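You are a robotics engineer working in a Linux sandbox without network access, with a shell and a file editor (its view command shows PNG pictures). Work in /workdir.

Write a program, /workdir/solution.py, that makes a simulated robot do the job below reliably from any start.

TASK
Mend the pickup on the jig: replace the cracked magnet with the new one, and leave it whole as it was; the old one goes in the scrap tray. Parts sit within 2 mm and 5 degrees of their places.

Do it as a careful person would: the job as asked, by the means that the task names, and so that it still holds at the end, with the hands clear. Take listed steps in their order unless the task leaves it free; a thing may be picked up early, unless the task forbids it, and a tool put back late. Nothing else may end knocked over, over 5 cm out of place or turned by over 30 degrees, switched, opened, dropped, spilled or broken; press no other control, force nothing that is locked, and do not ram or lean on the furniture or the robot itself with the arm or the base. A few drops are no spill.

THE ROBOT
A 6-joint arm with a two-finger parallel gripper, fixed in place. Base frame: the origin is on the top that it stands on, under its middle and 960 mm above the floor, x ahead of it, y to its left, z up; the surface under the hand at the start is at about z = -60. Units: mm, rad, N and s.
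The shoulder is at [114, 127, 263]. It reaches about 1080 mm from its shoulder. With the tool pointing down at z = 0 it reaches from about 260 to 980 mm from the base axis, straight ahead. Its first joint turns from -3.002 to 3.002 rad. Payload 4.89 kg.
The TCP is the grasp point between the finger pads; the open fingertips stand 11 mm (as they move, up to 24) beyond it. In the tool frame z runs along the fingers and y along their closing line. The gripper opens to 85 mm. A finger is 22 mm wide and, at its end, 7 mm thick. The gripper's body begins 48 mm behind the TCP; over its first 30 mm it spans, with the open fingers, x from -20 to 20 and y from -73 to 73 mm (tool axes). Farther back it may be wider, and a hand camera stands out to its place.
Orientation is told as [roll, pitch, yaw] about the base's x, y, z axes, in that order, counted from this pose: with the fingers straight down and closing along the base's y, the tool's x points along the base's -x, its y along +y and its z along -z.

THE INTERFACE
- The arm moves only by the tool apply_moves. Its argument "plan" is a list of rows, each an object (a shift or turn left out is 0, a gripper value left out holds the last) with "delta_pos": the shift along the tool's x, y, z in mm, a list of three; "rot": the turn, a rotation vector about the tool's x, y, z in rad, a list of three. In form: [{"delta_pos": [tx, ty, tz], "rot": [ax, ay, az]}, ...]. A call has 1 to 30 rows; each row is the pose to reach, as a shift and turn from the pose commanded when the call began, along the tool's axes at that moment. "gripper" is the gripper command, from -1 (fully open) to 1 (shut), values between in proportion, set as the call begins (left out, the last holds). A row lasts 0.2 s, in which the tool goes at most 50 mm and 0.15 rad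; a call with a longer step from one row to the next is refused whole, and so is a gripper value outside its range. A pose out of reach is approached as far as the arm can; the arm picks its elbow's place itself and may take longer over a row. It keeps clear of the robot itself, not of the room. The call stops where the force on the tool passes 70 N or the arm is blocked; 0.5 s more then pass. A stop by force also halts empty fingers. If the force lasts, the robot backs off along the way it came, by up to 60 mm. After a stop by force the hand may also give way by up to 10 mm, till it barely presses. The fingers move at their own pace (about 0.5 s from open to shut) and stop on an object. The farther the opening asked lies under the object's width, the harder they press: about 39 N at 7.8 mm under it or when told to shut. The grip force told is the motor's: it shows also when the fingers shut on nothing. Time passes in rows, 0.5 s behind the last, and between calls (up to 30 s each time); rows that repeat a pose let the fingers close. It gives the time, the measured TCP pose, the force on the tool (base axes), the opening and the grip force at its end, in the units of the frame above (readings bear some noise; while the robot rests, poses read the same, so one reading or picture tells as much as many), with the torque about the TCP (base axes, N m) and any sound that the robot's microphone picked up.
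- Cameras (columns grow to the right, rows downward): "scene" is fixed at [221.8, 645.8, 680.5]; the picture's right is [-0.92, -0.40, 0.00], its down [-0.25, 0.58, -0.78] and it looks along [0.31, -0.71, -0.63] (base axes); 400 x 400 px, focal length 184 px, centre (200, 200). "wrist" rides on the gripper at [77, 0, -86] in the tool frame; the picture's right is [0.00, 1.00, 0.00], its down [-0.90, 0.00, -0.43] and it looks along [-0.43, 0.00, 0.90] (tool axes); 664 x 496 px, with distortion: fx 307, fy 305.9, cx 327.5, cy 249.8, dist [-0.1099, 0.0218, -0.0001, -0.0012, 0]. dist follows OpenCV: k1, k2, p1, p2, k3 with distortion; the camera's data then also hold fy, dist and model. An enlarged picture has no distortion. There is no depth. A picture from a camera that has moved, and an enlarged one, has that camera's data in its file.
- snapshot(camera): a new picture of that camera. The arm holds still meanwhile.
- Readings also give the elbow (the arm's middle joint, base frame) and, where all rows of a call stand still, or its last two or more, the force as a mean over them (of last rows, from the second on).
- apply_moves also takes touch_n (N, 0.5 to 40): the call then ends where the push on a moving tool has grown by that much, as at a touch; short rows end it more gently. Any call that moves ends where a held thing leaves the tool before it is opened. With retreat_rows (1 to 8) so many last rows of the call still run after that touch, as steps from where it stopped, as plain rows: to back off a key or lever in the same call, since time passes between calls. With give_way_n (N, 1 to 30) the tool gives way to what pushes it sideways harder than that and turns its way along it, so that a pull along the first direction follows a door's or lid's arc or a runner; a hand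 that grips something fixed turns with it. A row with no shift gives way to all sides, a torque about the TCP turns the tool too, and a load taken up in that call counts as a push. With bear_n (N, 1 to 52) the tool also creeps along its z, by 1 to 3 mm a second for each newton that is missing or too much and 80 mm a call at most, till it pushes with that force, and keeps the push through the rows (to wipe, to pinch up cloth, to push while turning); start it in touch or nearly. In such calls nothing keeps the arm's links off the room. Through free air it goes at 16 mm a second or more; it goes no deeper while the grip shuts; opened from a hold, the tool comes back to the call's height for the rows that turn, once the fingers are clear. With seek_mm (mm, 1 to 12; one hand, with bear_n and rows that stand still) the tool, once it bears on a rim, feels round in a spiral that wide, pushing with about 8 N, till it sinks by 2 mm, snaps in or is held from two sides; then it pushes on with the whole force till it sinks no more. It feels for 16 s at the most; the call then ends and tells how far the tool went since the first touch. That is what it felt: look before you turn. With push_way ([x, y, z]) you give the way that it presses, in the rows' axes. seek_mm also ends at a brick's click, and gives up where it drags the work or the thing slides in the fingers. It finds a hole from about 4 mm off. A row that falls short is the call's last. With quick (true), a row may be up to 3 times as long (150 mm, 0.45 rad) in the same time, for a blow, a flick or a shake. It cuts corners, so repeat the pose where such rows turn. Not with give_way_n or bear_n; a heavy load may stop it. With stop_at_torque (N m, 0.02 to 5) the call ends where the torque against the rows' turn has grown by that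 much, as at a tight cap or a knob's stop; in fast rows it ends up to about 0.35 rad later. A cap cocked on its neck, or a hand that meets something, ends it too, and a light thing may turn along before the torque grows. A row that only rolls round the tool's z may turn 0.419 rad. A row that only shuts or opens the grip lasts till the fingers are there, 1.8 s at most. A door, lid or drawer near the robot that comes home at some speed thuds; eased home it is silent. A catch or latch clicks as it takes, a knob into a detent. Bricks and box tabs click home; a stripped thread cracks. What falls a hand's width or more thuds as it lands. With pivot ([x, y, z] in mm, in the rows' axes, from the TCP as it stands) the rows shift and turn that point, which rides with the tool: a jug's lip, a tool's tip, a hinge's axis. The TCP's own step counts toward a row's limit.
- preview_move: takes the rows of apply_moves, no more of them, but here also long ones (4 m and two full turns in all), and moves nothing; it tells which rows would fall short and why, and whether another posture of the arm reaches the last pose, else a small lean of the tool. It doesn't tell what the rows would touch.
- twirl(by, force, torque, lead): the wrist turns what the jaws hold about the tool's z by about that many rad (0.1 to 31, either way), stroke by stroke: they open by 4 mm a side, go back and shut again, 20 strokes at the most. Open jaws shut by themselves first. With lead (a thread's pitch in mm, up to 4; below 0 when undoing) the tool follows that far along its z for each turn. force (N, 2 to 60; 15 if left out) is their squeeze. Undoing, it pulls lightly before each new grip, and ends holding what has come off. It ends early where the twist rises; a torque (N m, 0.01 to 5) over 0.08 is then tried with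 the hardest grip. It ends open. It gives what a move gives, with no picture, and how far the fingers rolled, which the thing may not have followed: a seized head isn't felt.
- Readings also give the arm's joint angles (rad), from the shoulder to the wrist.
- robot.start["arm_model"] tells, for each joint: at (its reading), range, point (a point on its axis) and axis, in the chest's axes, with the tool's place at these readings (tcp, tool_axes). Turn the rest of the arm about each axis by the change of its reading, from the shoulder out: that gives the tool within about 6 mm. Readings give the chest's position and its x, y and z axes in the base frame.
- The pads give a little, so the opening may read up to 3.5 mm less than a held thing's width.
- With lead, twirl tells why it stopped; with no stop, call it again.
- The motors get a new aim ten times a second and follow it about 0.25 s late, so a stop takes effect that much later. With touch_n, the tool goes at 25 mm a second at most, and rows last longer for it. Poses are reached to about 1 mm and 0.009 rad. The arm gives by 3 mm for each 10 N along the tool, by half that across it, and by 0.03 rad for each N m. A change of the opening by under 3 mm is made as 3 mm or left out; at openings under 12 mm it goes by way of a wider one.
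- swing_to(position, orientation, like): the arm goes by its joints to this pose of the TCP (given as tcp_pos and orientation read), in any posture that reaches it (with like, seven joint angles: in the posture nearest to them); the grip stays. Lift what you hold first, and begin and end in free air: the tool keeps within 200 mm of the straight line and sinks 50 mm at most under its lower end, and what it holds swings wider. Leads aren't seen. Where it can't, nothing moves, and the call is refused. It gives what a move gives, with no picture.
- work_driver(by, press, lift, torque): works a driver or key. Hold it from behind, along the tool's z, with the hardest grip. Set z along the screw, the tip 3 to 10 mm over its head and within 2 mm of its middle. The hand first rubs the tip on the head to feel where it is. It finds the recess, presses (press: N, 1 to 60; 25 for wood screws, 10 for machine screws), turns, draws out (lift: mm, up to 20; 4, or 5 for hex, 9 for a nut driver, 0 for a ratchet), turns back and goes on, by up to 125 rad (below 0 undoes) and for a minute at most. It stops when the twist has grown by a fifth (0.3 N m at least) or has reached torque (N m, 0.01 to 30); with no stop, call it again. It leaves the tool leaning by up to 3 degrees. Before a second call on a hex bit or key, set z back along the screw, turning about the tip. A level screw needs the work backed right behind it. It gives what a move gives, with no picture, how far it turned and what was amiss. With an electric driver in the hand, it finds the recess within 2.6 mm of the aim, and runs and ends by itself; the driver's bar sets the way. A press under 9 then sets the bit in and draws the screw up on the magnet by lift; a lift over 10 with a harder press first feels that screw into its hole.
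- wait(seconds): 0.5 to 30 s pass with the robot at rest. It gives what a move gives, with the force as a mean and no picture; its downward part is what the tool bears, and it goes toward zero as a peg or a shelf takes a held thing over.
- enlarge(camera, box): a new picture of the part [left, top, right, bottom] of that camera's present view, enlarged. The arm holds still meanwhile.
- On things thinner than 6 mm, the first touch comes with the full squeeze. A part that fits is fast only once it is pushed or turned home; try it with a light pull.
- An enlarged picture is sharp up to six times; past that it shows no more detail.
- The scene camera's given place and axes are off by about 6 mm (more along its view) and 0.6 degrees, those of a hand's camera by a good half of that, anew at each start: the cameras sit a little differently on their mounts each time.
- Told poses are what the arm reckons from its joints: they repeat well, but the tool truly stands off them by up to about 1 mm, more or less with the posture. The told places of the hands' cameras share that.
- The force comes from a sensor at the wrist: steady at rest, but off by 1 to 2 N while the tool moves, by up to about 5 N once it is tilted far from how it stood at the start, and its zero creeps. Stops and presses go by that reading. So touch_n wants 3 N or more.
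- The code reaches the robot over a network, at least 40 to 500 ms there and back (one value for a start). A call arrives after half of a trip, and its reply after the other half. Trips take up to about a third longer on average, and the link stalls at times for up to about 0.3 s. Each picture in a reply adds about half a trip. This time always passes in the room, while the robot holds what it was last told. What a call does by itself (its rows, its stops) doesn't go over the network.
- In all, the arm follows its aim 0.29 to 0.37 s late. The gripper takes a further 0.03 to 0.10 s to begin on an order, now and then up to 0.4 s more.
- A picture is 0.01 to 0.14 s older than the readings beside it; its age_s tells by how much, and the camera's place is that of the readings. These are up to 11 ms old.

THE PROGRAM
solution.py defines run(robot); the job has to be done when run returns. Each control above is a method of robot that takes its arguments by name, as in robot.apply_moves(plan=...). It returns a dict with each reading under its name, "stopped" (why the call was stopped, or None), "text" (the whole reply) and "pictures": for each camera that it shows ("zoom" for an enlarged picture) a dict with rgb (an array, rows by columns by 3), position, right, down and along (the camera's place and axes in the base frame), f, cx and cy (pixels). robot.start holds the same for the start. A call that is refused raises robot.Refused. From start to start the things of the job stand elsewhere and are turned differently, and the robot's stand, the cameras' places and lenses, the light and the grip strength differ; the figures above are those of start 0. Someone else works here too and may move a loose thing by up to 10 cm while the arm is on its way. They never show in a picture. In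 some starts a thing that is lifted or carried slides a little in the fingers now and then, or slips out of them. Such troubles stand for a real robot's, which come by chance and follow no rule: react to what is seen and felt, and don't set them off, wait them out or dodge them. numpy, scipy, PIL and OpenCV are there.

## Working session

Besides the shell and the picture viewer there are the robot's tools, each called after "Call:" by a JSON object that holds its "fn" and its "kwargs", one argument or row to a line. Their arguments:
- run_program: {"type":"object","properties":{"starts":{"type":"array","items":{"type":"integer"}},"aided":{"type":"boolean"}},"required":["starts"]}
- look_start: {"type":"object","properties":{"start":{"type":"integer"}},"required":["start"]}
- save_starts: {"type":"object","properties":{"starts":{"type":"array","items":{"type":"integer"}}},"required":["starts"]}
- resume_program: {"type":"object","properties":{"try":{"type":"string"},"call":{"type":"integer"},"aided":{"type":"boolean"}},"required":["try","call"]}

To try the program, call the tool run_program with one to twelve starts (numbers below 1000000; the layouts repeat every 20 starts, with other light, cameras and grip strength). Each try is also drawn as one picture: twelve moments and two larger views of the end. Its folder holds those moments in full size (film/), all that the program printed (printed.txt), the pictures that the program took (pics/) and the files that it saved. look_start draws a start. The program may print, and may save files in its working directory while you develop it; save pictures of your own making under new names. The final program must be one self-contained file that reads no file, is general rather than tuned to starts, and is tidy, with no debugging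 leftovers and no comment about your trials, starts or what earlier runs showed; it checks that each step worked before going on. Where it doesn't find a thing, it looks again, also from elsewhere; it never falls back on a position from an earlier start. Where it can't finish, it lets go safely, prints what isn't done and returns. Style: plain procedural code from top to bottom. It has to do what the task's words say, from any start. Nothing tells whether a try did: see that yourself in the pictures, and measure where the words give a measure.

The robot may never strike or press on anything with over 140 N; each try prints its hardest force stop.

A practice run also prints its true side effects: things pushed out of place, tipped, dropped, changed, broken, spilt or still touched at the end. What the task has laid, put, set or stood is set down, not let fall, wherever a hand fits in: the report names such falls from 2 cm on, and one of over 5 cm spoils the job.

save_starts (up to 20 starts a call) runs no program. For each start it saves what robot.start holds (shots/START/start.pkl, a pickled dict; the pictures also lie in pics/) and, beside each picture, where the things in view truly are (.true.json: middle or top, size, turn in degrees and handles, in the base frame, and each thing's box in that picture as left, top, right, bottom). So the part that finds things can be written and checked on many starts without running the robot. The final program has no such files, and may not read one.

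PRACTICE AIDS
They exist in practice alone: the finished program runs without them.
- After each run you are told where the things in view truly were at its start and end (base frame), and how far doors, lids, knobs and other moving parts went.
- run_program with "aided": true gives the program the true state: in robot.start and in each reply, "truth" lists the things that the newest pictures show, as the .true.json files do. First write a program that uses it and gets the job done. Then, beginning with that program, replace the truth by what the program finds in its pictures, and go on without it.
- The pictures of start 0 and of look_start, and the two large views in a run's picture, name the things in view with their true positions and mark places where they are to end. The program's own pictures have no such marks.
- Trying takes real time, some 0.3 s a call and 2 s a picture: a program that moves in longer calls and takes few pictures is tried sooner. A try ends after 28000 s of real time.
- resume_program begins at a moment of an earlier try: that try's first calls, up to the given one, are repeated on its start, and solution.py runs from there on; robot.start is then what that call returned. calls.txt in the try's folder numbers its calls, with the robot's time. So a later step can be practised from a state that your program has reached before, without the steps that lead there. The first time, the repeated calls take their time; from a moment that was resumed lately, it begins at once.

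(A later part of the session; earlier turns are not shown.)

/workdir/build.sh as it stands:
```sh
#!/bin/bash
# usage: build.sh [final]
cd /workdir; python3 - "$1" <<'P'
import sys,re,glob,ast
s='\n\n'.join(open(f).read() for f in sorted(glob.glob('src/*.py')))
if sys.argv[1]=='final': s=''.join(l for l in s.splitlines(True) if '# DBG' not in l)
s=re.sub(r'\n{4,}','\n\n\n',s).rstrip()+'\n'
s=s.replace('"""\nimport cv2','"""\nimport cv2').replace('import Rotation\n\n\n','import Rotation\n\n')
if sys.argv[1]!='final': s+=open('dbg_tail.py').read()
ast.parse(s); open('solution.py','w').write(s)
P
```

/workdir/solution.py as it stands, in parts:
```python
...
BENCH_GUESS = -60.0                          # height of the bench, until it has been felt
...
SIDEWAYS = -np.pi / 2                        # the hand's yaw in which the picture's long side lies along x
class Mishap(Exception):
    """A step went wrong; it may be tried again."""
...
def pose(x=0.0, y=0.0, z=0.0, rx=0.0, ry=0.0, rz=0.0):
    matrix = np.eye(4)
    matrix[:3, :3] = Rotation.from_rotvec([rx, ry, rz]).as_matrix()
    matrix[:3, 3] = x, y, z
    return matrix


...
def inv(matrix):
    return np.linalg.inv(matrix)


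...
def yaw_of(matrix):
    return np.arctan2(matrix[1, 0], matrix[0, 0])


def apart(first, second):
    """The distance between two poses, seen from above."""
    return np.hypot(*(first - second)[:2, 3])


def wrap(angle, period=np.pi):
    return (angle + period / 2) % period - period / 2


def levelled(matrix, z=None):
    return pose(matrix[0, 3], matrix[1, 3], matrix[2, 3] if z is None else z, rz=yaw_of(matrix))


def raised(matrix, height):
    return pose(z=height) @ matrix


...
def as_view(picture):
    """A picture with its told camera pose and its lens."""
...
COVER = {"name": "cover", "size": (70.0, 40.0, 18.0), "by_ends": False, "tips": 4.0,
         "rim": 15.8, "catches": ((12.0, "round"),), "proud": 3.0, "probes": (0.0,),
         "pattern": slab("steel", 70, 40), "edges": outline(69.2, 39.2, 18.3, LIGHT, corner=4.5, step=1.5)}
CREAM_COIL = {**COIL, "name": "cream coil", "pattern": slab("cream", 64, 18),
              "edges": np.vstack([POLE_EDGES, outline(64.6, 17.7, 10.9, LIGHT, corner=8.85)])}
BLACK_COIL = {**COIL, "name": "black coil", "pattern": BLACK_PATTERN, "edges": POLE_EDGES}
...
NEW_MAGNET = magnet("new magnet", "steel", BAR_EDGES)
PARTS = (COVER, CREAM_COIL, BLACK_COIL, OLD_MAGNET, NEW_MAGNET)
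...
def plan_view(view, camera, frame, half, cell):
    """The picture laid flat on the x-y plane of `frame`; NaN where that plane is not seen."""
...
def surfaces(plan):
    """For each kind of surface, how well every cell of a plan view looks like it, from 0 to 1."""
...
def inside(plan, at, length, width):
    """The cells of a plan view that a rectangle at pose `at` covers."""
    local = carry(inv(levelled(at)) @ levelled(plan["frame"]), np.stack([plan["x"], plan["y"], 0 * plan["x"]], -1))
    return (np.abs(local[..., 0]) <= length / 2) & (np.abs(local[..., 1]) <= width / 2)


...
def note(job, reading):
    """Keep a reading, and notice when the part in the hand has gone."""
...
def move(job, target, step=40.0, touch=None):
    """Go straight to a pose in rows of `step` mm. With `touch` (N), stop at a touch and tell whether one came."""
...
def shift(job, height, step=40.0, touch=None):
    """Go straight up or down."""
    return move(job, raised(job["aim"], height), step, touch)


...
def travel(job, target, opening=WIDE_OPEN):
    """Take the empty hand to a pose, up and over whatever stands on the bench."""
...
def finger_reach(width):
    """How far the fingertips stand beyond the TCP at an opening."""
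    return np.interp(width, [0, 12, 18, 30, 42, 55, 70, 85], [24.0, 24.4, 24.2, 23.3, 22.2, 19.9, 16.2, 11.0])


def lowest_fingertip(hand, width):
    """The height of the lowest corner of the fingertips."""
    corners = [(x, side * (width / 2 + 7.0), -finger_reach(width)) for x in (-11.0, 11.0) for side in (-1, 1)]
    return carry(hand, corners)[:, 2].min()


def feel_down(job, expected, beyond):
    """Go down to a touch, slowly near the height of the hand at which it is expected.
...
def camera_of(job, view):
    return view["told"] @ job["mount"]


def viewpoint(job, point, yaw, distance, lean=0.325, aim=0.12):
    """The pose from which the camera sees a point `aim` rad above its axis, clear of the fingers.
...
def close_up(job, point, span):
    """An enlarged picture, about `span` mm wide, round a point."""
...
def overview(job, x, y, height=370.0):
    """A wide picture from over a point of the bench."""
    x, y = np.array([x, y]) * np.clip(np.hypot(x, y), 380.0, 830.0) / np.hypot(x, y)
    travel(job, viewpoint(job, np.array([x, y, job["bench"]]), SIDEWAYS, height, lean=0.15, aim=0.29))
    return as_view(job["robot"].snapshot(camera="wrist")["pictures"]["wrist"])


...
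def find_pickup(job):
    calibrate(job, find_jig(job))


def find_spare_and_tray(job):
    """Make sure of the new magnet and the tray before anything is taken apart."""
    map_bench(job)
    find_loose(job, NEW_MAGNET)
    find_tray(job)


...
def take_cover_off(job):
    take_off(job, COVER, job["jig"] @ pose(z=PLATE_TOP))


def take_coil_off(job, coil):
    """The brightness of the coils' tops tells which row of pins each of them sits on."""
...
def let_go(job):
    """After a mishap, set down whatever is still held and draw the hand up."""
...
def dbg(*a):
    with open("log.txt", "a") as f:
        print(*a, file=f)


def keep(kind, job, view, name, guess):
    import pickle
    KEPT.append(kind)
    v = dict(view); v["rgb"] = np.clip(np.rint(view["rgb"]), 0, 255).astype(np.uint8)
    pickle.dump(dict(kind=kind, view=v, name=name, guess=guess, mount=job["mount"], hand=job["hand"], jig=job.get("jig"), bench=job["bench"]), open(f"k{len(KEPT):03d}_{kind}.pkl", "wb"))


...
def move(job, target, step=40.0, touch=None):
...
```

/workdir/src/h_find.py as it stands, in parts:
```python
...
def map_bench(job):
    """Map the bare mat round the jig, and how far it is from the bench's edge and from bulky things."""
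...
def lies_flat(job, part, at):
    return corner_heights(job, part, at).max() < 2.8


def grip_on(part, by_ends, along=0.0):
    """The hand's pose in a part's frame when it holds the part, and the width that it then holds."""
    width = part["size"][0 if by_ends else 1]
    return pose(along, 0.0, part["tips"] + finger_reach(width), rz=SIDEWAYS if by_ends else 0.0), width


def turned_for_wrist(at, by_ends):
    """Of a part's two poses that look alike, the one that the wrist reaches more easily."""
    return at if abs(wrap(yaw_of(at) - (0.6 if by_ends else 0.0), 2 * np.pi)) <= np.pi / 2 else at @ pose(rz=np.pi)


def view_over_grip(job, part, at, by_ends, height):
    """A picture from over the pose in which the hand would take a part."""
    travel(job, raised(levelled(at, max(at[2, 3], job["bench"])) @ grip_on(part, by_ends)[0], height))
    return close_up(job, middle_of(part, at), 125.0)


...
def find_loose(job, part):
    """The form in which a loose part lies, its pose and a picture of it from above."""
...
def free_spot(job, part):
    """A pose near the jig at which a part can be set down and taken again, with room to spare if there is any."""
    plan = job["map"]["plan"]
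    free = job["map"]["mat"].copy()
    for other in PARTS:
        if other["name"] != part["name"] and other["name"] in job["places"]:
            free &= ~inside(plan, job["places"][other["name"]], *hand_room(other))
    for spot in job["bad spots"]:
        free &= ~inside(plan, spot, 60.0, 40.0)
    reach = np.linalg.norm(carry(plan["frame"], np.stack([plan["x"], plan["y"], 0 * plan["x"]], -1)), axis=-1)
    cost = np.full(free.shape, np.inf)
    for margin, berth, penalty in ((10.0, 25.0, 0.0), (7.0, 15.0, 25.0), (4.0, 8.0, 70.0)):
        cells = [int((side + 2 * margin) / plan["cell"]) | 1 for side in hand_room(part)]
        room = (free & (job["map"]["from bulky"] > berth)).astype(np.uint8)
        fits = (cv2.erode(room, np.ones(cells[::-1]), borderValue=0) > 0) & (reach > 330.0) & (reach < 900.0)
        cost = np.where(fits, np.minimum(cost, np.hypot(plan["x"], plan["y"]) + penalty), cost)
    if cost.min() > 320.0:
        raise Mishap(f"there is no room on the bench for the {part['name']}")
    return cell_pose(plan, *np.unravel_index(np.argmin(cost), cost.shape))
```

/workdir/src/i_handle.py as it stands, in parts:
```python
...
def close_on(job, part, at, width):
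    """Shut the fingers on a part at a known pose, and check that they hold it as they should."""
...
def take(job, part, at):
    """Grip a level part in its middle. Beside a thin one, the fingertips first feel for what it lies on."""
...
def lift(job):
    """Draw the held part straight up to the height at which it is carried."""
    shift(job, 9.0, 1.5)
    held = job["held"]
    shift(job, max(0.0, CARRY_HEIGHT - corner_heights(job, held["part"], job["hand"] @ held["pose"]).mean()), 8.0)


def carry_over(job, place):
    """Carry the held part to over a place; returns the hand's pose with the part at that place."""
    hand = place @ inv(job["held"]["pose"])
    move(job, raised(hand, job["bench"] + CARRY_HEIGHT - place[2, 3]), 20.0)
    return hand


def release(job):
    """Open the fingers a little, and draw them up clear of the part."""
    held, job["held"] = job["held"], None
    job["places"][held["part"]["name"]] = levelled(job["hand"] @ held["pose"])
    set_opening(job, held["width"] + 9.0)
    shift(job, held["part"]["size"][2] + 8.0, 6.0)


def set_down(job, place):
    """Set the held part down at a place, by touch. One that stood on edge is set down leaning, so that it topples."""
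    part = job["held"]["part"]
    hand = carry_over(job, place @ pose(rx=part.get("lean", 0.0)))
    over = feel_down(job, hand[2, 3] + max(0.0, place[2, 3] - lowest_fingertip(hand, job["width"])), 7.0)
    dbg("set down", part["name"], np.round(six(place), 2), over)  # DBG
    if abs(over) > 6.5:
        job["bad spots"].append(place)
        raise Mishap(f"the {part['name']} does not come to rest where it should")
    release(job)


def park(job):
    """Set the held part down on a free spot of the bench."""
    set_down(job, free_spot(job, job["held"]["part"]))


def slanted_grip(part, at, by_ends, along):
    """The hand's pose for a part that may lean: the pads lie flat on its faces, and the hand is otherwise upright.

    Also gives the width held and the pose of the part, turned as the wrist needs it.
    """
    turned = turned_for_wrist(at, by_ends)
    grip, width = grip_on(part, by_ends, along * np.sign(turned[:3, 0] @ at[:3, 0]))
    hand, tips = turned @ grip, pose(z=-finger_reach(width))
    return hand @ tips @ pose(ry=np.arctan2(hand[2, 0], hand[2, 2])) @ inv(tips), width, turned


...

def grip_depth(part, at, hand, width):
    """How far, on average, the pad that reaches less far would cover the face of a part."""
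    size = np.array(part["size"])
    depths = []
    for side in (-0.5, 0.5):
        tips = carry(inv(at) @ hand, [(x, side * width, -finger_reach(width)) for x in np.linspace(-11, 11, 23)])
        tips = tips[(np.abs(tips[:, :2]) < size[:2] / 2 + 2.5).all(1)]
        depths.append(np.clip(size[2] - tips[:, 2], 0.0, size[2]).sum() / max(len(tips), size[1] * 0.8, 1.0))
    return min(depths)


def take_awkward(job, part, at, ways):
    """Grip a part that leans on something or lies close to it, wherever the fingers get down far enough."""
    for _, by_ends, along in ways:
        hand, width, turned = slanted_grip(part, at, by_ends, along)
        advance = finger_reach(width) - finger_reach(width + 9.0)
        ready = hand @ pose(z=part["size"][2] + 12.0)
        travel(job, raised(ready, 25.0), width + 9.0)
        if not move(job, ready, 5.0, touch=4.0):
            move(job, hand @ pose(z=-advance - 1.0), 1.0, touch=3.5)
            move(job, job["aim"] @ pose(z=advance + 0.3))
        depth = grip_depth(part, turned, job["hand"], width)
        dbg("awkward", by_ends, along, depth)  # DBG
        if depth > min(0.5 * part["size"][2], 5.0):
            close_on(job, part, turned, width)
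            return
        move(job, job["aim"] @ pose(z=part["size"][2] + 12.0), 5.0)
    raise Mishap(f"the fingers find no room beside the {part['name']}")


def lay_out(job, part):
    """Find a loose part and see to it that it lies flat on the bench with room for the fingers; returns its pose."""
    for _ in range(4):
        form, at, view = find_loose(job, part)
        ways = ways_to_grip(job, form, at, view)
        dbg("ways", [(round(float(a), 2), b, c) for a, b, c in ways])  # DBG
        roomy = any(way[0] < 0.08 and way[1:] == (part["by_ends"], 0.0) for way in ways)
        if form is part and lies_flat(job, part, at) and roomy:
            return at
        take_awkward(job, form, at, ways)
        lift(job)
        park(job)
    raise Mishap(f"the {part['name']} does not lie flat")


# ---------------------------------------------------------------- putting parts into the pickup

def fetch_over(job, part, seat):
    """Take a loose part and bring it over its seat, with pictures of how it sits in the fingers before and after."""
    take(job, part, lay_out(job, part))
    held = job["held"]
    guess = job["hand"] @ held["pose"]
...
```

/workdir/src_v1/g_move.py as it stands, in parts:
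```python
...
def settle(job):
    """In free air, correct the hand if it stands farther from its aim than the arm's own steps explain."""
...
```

View /workdir/m.png

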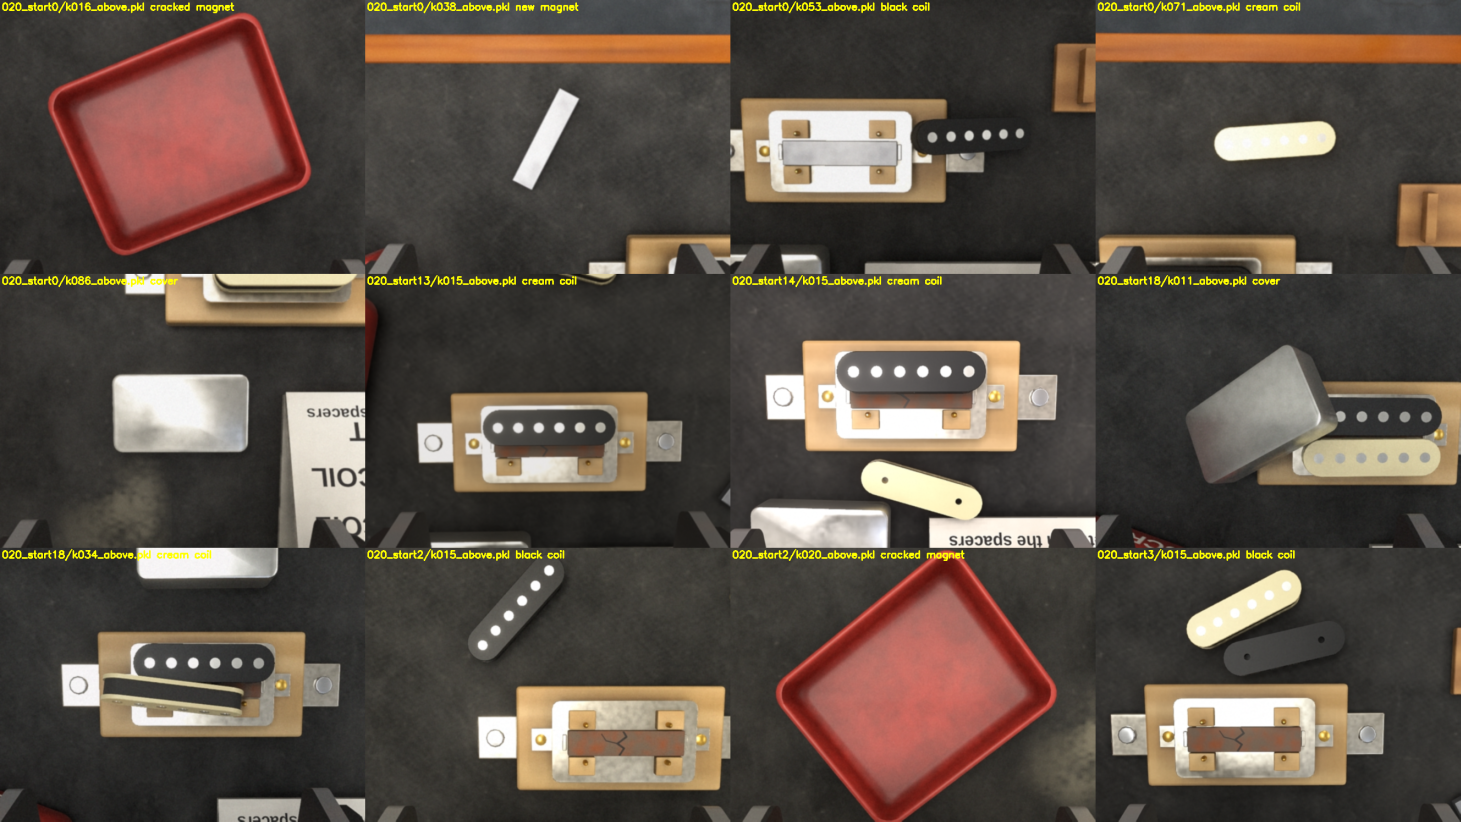

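```bash
cd /workdir && python3 - <<'P'
s=open('src/i_handle.py').read()
s=s.replace('''def set_down(job, place):
    """Set the held part down at a place, by touch. One that stood on edge is set down leaning, so that it topples."""
    part = job["held"]["part"]
    hand = carry_over(job, place @ pose(rx=part.get("lean", 0.0)))
''','''def set_down(job, place):
    """Set the held part down at a place, by touch."""
    part = job["held"]["part"]
    hand = carry_over(job, place)
''')
a=s.index('def slanted_grip'); b=s.index('def grip_depth')
s=s[:a]+'''def slanted_grip(part, at, by_ends, aside):
    """The hand's pose and the width held, for a part that may lean: the pads lie flat on it, the hand stays upright."""
    grip, width = grip_on(part, by_ends)
    hand, tips = turned_for_wrist(at, by_ends) @ grip @ pose(aside), pose(z=-finger_reach(width))
    return hand @ tips @ pose(ry=np.arctan2(hand[2, 0], hand[2, 2])) @ inv(tips), width


def ways_to_grip(job, part, at, view):
    """The ways to take a loose part, as (how much hinders the fingers, by its ends, off its middle), best first."""
    plan = plan_view(view, camera_of(job, view), levelled(at, at[2, 3] + 2.0), (60, 50), 0.5)
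    clutter = surfaces(plan)["not mat"] * (1.0 if at[2, 3] < job["bench"] + 18.0 else 0.2)
    options = [(True, aside) for aside in (0.0, -7.0, 7.0)]
    options += [(False, aside) for aside in (0.0, -6.0, 6.0, -12.0, 12.0, -18.0, 18.0)]
    ways = []
    for by_ends, aside in options:
        hand, width = slanted_grip(part, at, by_ends, aside)
        advance = finger_reach(width) - finger_reach(width + 9.0)
        short = max(0.0, job["bench"] - lowest_fingertip(hand @ pose(z=-advance), width + 9.0))
        tips = levelled(hand @ pose(z=-finger_reach(width)))
        under_fingers = inside(plan, tips, 24.0, width + 28.0) & ~inside(plan, tips, 26.0, width + 4.0)
        cost = clutter[under_fingers].mean() + short / (part["size"][2] - part["tips"]) + abs(aside) / 300
        ways.append((cost + 0.05 * (by_ends != part["by_ends"]), by_ends, aside))
    return sorted(ways)


'''+s[b:]
a=s.index('def take_awkward'); b=s.index('# ---------------------------------------------------------------- putting')
s=s[:a]+'''def take_awkward(job, part, at, ways):
    """Grip a part that leans on something or lies close to it; tell whether the fingers got down far enough."""
    for _, by_ends, aside in ways:
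        hand, width = slanted_grip(part, at, by_ends, aside)
        advance = finger_reach(width) - finger_reach(width + 9.0)
        ready = hand @ pose(z=part["size"][2] + 12.0)
        travel(job, raised(ready, 25.0), width + 9.0)
        if not move(job, ready, 5.0, touch=4.0):
            move(job, hand @ pose(z=-advance - 1.0), 1.0, touch=3.5)
            move(job, job["aim"] @ pose(z=advance + 0.3))
        depth = grip_depth(part, at, job["hand"], width)
        dbg("awkward", by_ends, aside, depth)  # DBG
        if depth > 0.5 * (part["size"][2] - part["tips"]) + 0.4:
            close_on(job, part, turned_for_wrist(at, by_ends), width)
            return True
        move(job, job["aim"] @ pose(z=part["size"][2] + 12.0), 5.0)
    return False


def roll_over(job, form, at):
    """Roll a part that lies along the jig onto its next face: take it by its ends, tilt it and let it settle."""
    (length, width, height), lean = form["size"], 0.4
    at = pose(*at[:3, 3], rz=wrap(yaw_of(at)))
    past_middle = min(4.0, (height / 2 - 0.4 - 11.0 * np.sin(lean)) / np.cos(lean))
    hand = at @ pose(z=height / 2, rz=-SIDEWAYS) @ pose(ry=-lean) @ pose(z=finger_reach(length) - past_middle)
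    travel(job, hand @ pose(z=35.0), length + 9.0)
    if move(job, hand, 2.0, touch=4.0) and job["hand"][2, 3] > hand[2, 3] + 1.0:
        raise Mishap(f"the fingers do not get down beside the {form['name']}")
    close_on(job, form, at, length)
    middle = (width * np.sin(form["roll"]) + height * np.cos(form["roll"])) / 2
    hand = at @ pose(z=middle, rx=-form["roll"]) @ pose(z=-height / 2) @ inv(job["held"]["pose"])
    hand = raised(hand, max(0.0, job["bench"] - lowest_fingertip(hand, length)))
    shift(job, width / 2 + 8.0, 3.0)
    move(job, raised(hand, 12.0))
    over = feel_down(job, hand[2, 3], 5.0)
    dbg("rolled", form["name"], over)  # DBG
    release(job)
    shift(job, 40.0)


def clear_round(job, part, at):
    """Move the other loose parts away that lie close to a part."""
    for other in PARTS:
        last = job["places"].get(other["name"])
        if other is not part and last is not None and last[2, 3] < job["bench"] + 18.0 and apart(last, at) < 70.0:
            form, other_at, view = find_loose(job, other)
            if take_awkward(job, form, other_at, ways_to_grip(job, form, other_at, view)):
                lift(job)
                park(job)


def lay_out(job, part):
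    """Find a loose part and see to it that it lies upright on the bench with room for the fingers; returns its pose."""
    parked = False
    for _ in range(7):
        form, at, view = find_loose(job, part)
        ways = ways_to_grip(job, form, at, view)
        dbg("ways", [(round(float(a), 2), b, c) for a, b, c in ways[:4]])  # DBG
        roomy = any(way[0] < 0.08 and way[1:] == (form["by_ends"], 0.0) for way in ways)
        if lies_flat(job, form, at) and roomy and form is part:
            return at
        if lies_flat(job, form, at) and roomy and parked:
            roll_over(job, form, at)
        elif take_awkward(job, form, at, ways):
            lift(job)
            park(job)
            parked = True
        else:
            clear_round(job, part, at)
            raise Mishap(f"the fingers find no room beside the {part['name']}")
    raise Mishap(f"the {part['name']} does not lie upright")


'''+s[b:]
open('src/i_handle.py','w').write(s)
s=open('src/h_find.py').read()
s=s.replace('def grip_on(part, by_ends, along=0.0):','def grip_on(part, by_ends):').replace('return pose(along, 0.0, part["tips"] + finger_reach(width), rz','return pose(z=part["tips"] + finger_reach(width), rz')
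s=s.replace('''    cost = np.full(free.shape, np.inf)
''','''    distance = np.hypot(plan["x"], plan["y"]) + 100.0 * ("roll" in part) * (plan["y"] < 0.0)   # room to tilt the hand
    cost = np.full(free.shape, np.inf)
''').replace('np.minimum(cost, np.hypot(plan["x"], plan["y"]) + penalty)','np.minimum(cost, distance + penalty)')
open('src/h_find.py','w').write(s)
P
./build.sh; cat > collect_tail.py <<'P'

DROP_RATE = 0.0
NAMES = {"cover": "pickup cover"}


def truth_of(job, name):
    r = job["robot"].snapshot(camera="wrist")
    T = r["truth"]
    T = T if isinstance(T, list) else T.get("things", T)
    for t in T:
        if t["name"] == NAMES.get(name, name):
            return t
    dbg("truth?", str(r["truth"])[:1500])


def run(robot):
    job = {"robot": robot, "held": None, "bench": BENCH_GUESS, "mount": np.eye(4), "places": {}, "seats": {},
           "tried": set(), "bad spots": [], "lens": as_view(robot.start["pictures"]["wrist"])}
    note(job, robot.start)
    job["aim"], job["camera"] = job["hand"], inv(job["hand"]) @ job["lens"]["told"]
    dbg(str(robot.start["truth"])[:1500])
    find_pickup(job); find_spare_and_tray(job)
    def cycle(part):
        L, W, H = part["size"]
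        at = lay_out(job, part)
        form = {**part, "roll": 1.45 if part is COVER else 1.25}
        take(job, part, at); lift(job); set_down(job, free_spot(job, form))
        at = job["places"][part["name"]]
        for k in range(1, 5):
            try:
                roll_over(job, form, levelled(at, job["bench"]))
            except Mishap as m:
                print(m); let_go(job)
            point = np.r_[at[:2, 3], job["bench"] + 10.0]
            travel(job, viewpoint(job, point + [25, -15, 0], SIDEWAYS, 200.0))
            above = close_up(job, point + [25, -15, 0], 185.0)
            t = truth_of(job, part["name"]); dbg("truth", k, t)
            c = t.get("middle", t.get("centre"))
            h = 2 * (c[2] + 60.0)
            side = abs(h - W) < abs(h - H)
            form = {**part, "size": (L, H, W) if side else (L, W, H), "by_ends": True, "roll": 1.45 if part is COVER and not side else 1.25}
            at = pose(c[0], c[1], job["bench"], rz=wrap(np.radians(t.get("turn_deg", t.get("turn", 0)) or 0)))
            label = f"{part['name']}|{k}|{'side' if side else 'flat'}"
            keep("form", job, above, label, at)
            for by_ends in (False, True):
                keep("form", job, view_over_grip(job, form, at, by_ends, 55.0), label, at)
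            keep("form", job, overview(job, at[0, 3] + 50, at[1, 3] - 30), label, at)
            job["places"][part["name"]] = at
            if part is NEW_MAGNET and k == 2:
                break
    take_cover_off(job)
    take_coil_off(job, CREAM_COIL)
    take_coil_off(job, BLACK_COIL)
    for part in (BLACK_COIL, CREAM_COIL, COVER, NEW_MAGNET):
        try:
            map_bench(job)
            cycle(part)
        except Mishap as m:
            print(m); let_go(job)
P
cat collect_tail.py >> solution.py; python3 -c "import solution"; cat shots/0/pics/*wrist.true.json 2>/dev/null | head -c 700; ls shots/0 shots/0/pics
```

```text
{"time_s": 0.0, "things": [{"name": "new magnet", "centre": [453.0, 242.0, -57.0], "size": [57.0, 12.0, 5.0], "yaw": -118.0, "tilt": 0, "foot_top_z": [-60.0, -55.0], "box": [512, 161, 551, 191]}, {"name": "pickup cover", "centre": [555.0, 160.0, -30.0], "size": [70.0, 40.0, 18.0], "yaw": 180.0, "tilt": 0, "foot_top_z": [-39.0, -21.0], "box": [445, 228, 489, 283]}, {"name": "hum scrap", "top": [334.0, 122.0, -56.0], "size": [104.0, 84.0], "yaw": -158.0}, {"name": "sponge", "centre": [540.0, -100.0, -44.0], "corners": [[501.0, -137.0, -57.0], [589.0, -122.0, -57.0], [579.0, -63.0, -57.0], [491.0, -78.0, -43.0]], "top_z": -28.0, "box": [231, 201, 299, 281]}, {"name": "maple offcut", "centre": [shots/0:
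pics
start.pkl

shots/0/pics:
000_scene.json
000_scene.png
000_scene.true.json
000_wrist.json
000_wrist.png
000_wrist.true.json
```

```bash
cd /workdir && ls && cat build.sh && wc -l src/* && cat src/a_head.py src/b_const.py src/c_geom.py src/d_edge.py
```

```text
after_drop.py
build.sh
cmp.py
collect_tail.py
dbg_tail.py
dv.py
geo1.py
geo2.py
geo3.py
lib.py
m.png
m2.png
mont.py
pics
runs
shots
show_k.py
slides.py
sol_dev.py
solution.py
src
src_v1
start0
t1.py
t2.py
t3.py
tab.py
#!/bin/bash
# usage: build.sh [final]
cd /workdir; python3 - "$1" <<'P'
import sys,re,glob,ast
s='\n\n'.join(open(f).read() for f in sorted(glob.glob('src/*.py')))
if sys.argv[1]=='final': s=''.join(l for l in s.splitlines(True) if '# DBG' not in l)
s=re.sub(r'\n{4,}','\n\n\n',s).rstrip()+'\n'
s=s.replace('"""\nimport cv2','"""\nimport cv2').replace('import Rotation\n\n\n','import Rotation\n\n')
if sys.argv[1]!='final': s+=open('dbg_tail.py').read()
ast.parse(s); open('solution.py','w').write(s)
P
   12 src/a_head.py
   13 src/b_const.py
   75 src/c_geom.py
   88 src/d_edge.py
   63 src/e_models.py
  100 src/f_plan.py
  153 src/g_move.py
  263 src/h_find.py
  288 src/i_handle.py
  173 src/j_steps.py
 1228 total
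"""Replace the cracked magnet of the humbucker pickup on the jig.

The cover and the two coils are lifted off and parked on the bench, the cracked magnet goes in the scrap
tray, the new one goes between the spacers, and the coils and the cover are put back. All places come
from edge models fitted to pictures of the hand camera; touch tells whether a part has gone home.
Poses are 4 x 4 matrices in the base frame, in mm. A part's frame lies in the middle of its underside,
with x along its length.
"""
import cv2
import numpy as np
from scipy.spatial.transform import Rotation

BENCH_GUESS = -60.0                          # height of the bench, until it has been felt
TOOL_AXES = np.diag([-1.0, 1.0, -1.0, 1.0])  # from the hand's frame (z up with the fingers down) to the tool's
FINGER_LINE = 0.14                           # the open fingers begin this far down the hand camera's view
WIDE_OPEN = 85.0
CLEAR_HEIGHT = 85.0                          # of the empty hand over the bench, on its way
CARRY_HEIGHT = 43.0                          # of a carried part's underside over the bench
FAR_MISS = np.array([3.0, 3.0, 3.0, 0.03, 0.03, 0.03])   # more than the arm's own scatter round its aim
SIDEWAYS = -np.pi / 2                        # the hand's yaw in which the picture's long side lies along x


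class Mishap(Exception):
    """A step went wrong; it may be tried again."""

# ---------------------------------------------------------------- poses

def pose(x=0.0, y=0.0, z=0.0, rx=0.0, ry=0.0, rz=0.0):
    matrix = np.eye(4)
    matrix[:3, :3] = Rotation.from_rotvec([rx, ry, rz]).as_matrix()
    matrix[:3, 3] = x, y, z
    return matrix


def six(matrix):
    """The shift and rotation vector of a pose."""
    return np.r_[matrix[:3, 3], Rotation.from_matrix(matrix[:3, :3]).as_rotvec()]


def inv(matrix):
    return np.linalg.inv(matrix)


def carry(matrix, points):
    return np.asarray(points, float) @ matrix[:3, :3].T + matrix[:3, 3]


def yaw_of(matrix):
    return np.arctan2(matrix[1, 0], matrix[0, 0])


def apart(first, second):
    """The distance between two poses, seen from above."""
    return np.hypot(*(first - second)[:2, 3])


def wrap(angle, period=np.pi):
    return (angle + period / 2) % period - period / 2


def levelled(matrix, z=None):
    return pose(matrix[0, 3], matrix[1, 3], matrix[2, 3] if z is None else z, rz=yaw_of(matrix))


def raised(matrix, height):
    return pose(z=height) @ matrix


# ---------------------------------------------------------------- pictures

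def as_view(picture):
    """A picture with its told camera pose and its lens."""
    camera = np.eye(4)
    axes = np.array([picture["right"], picture["down"], picture["along"]], float).T
    camera[:3, :3] = Rotation.from_matrix(axes).as_matrix()
    camera[:3, 3] = picture["position"]
    return {"rgb": cv2.GaussianBlur(np.asarray(picture["rgb"], np.float32), (0, 0), 0.8), "told": camera,
            "f": np.array([picture["f"], picture.get("fy", picture["f"])]),
            "centre": np.array([picture["cx"], picture["cy"]]),
            "dist": np.array(picture.get("dist", np.zeros(5)), float)}


def project(view, camera, points):
    """Pixels and depths of base-frame points."""
    local = (points - camera[:3, 3]) @ camera[:3, :3]
    depth = np.maximum(local[..., 2], 1.0)
    x, y = local[..., 0] / depth, local[..., 1] / depth
    k1, k2, p1, p2, k3 = view["dist"]
    r2 = np.minimum(x * x + y * y, 4.0)
    radial = 1 + r2 * (k1 + r2 * (k2 + r2 * k3))
    bent = np.stack([x * radial + 2 * p1 * x * y + p2 * (r2 + 2 * x * x),
                     y * radial + p1 * (r2 + 2 * y * y) + 2 * p2 * x * y], -1)
    return bent * view["f"] + view["centre"], depth


def sample(view, pixels):
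    """Colours at a 2-D array of pixels; NaN outside the picture."""
    return cv2.remap(view["rgb"], pixels.astype(np.float32), None, cv2.INTER_LINEAR,
                     borderMode=cv2.BORDER_CONSTANT, borderValue=(np.nan,) * 3)

# ---------------------------------------------------------------- edge models and their fitting

WARM, LIGHT, DARK, ANY = range(4)   # how the inside of an edge differs from its outside
FAR, BOTH, NEAR = -1, 0, 1          # on which side of the thing, seen from the camera, an edge shows


def outline(length, width, z, cue, side=BOTH, corner=0.0, bevel=0.0, at=(0.0, 0.0), step=2.0):
    """Edge samples round a level rectangle, as rows of point, outward normal, bevel radius, cue, side."""
    a, b = length / 2 - corner, width / 2 - corner
    rows = []
    for nx, ny, out, half in ((1, 0, a, b), (0, 1, b, a), (-1, 0, a, b), (0, -1, b, a)):
        half -= 0.0 if corner else 1.0
        if half > 0.5:
            for s in np.linspace(-half, half, max(3, int(2 * half / step) + 1)):
                rows.append((nx * (out + corner) - ny * s, ny * (out + corner) + nx * s, nx, ny))
    count = 4 * int(round(corner * np.pi / 2 / step))
    for angle in (np.arange(count) + 0.5) * 2 * np.pi / max(count, 1):
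        nx, ny = np.cos(angle), np.sin(angle)
        rows.append((np.sign(nx) * a + corner * nx, np.sign(ny) * b + corner * ny, nx, ny))
    return np.array([(at[0] + x - bevel * nx, at[1] + y - bevel * ny, z - bevel, nx, ny, bevel, cue, side)
                     for x, y, nx, ny in rows])


def find_edges(view, camera, thing, edges, reach):
    """Look across each edge sample, `reach` mm either way, for the step in colour that it stands for."""
    points = carry(thing, edges[:, :3])
    normals = edges[:, 3:5] @ thing[:3, :2].T
    facing = np.sign(np.sum(normals * (camera[:3, 3] - points), 1))
    pixels, depth = project(view, camera, points)
    along = project(view, camera, points + 0.5 * np.cross(thing[:3, 2], normals))[0] - pixels
    across = along[:, ::-1] * [1, -1] / np.maximum(np.linalg.norm(along, axis=1, keepdims=True), 1e-9)
    across *= np.sign(np.sum(across * (project(view, camera, points + 0.5 * normals)[0] - pixels), 1))[:, None]
    scale = view["f"][0] / depth
    pixels = pixels + across * (edges[:, 5] * scale)[:, None]
    half = int(np.clip(reach * np.median(scale) / 0.75, 3, 80))
    offsets = np.arange(-half - 2, half + 3) * 0.75
    lines = pixels[:, None] + offsets[:, None] * across[:, None]
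    profile = np.mean([sample(view, lines + s * along[:, None]) for s in (-1.0, 0.0, 1.0)], 0)
    drop = profile[:, :-4] - profile[:, 4:]
    cues = np.stack([drop[..., 0] - drop[..., 2], drop.mean(2), -drop.mean(2), np.sqrt((drop ** 2).mean(2))])
    step = cues[edges[:, 6].astype(int), np.arange(len(edges))]
    shown = np.isfinite(step).all(1) & (edges[:, 7] * facing >= 0)
    step = np.nan_to_num(step)
    peak = (step[:, 1:-1] >= step[:, :-2]) & (step[:, 1:-1] >= step[:, 2:])
    nearness = np.exp(-0.7 * (offsets[3:-3] / offsets[-3]) ** 2)
    best = np.argmax(peak * np.sqrt(np.maximum(step[:, 1:-1], 0)) * nearness, 1) + 1
    before, top, after = (step[np.arange(len(edges)), best + k] for k in (-1, 0, 1))
    shift = offsets[best + 2] + 0.375 * np.clip((after - before) / np.maximum(2 * top - before - after, 1e-6), -1, 1)
    weight = peak[np.arange(len(edges)), best - 1] * np.clip((top - 4.0) / 12.0, 0.0, 1.0)
    return {"edges": edges[shown], "pixel": (pixels + shift[:, None] * across)[shown], "across": across[shown],
            "scale": scale[shown], "weight": weight[shown]}


def edge_gaps(view, camera, thing, found):
    """How far, in mm, the model's edges lie outside those found."""
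    pixels = project(view, camera, carry(thing, found["edges"][:, :3]))[0]
    return np.sum((pixels - found["pixel"]) * found["across"], 1) / found["scale"] + found["edges"][:, 5]


def fit_edges(edges, views, stage, slack, reaches):
    """Fit parameters that begin at zero and may stray by about `slack`.

    stage(parameters, index) gives the camera's pose and the thing's pose for one view. Returns the
    parameters and, for each view, the share of the edge samples that were found where the model has them.
    """
    slack = np.asarray(slack, float)
    values = np.zeros(len(slack))
    for reach in reaches:
        found = [find_edges(view, *stage(values, i), edges, reach) for i, view in enumerate(views)]

        def gaps(trial):
            return np.concatenate([edge_gaps(view, *stage(trial, i), found[i]) for i, view in enumerate(views)])

        weight = np.concatenate([f["weight"] for f in found])
        gap = gaps(values)
        slope = np.stack([(gaps(values + 1e-3 * row) - gap) * 1e3 for row in np.diag(slack)], 1)
        change = np.zeros(len(slack))
        for spread in reach * np.array([0.5, 0.35, 0.25, 0.18, 0.15, 0.15]):
            trust = weight / (1 + ((gap + slope @ change) / spread) ** 2) ** 2 / (0.15 + spread) ** 2
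            change = -np.linalg.solve(slope.T @ (slope * trust[:, None]) + np.eye(len(slack)),
                                      slope.T @ (trust * gap) + values / slack)
        values = values + change * slack
    shares = []
    for i, view in enumerate(views):
        close = np.abs(edge_gaps(view, *stage(values, i), found[i])) < 0.2 + 0.5 / found[i]["scale"]
        shares.append(np.sum(close & (found[i]["weight"] > 0.2)) / max(len(close), 0.25 * len(edges)))
    return values, np.array(shares)
```

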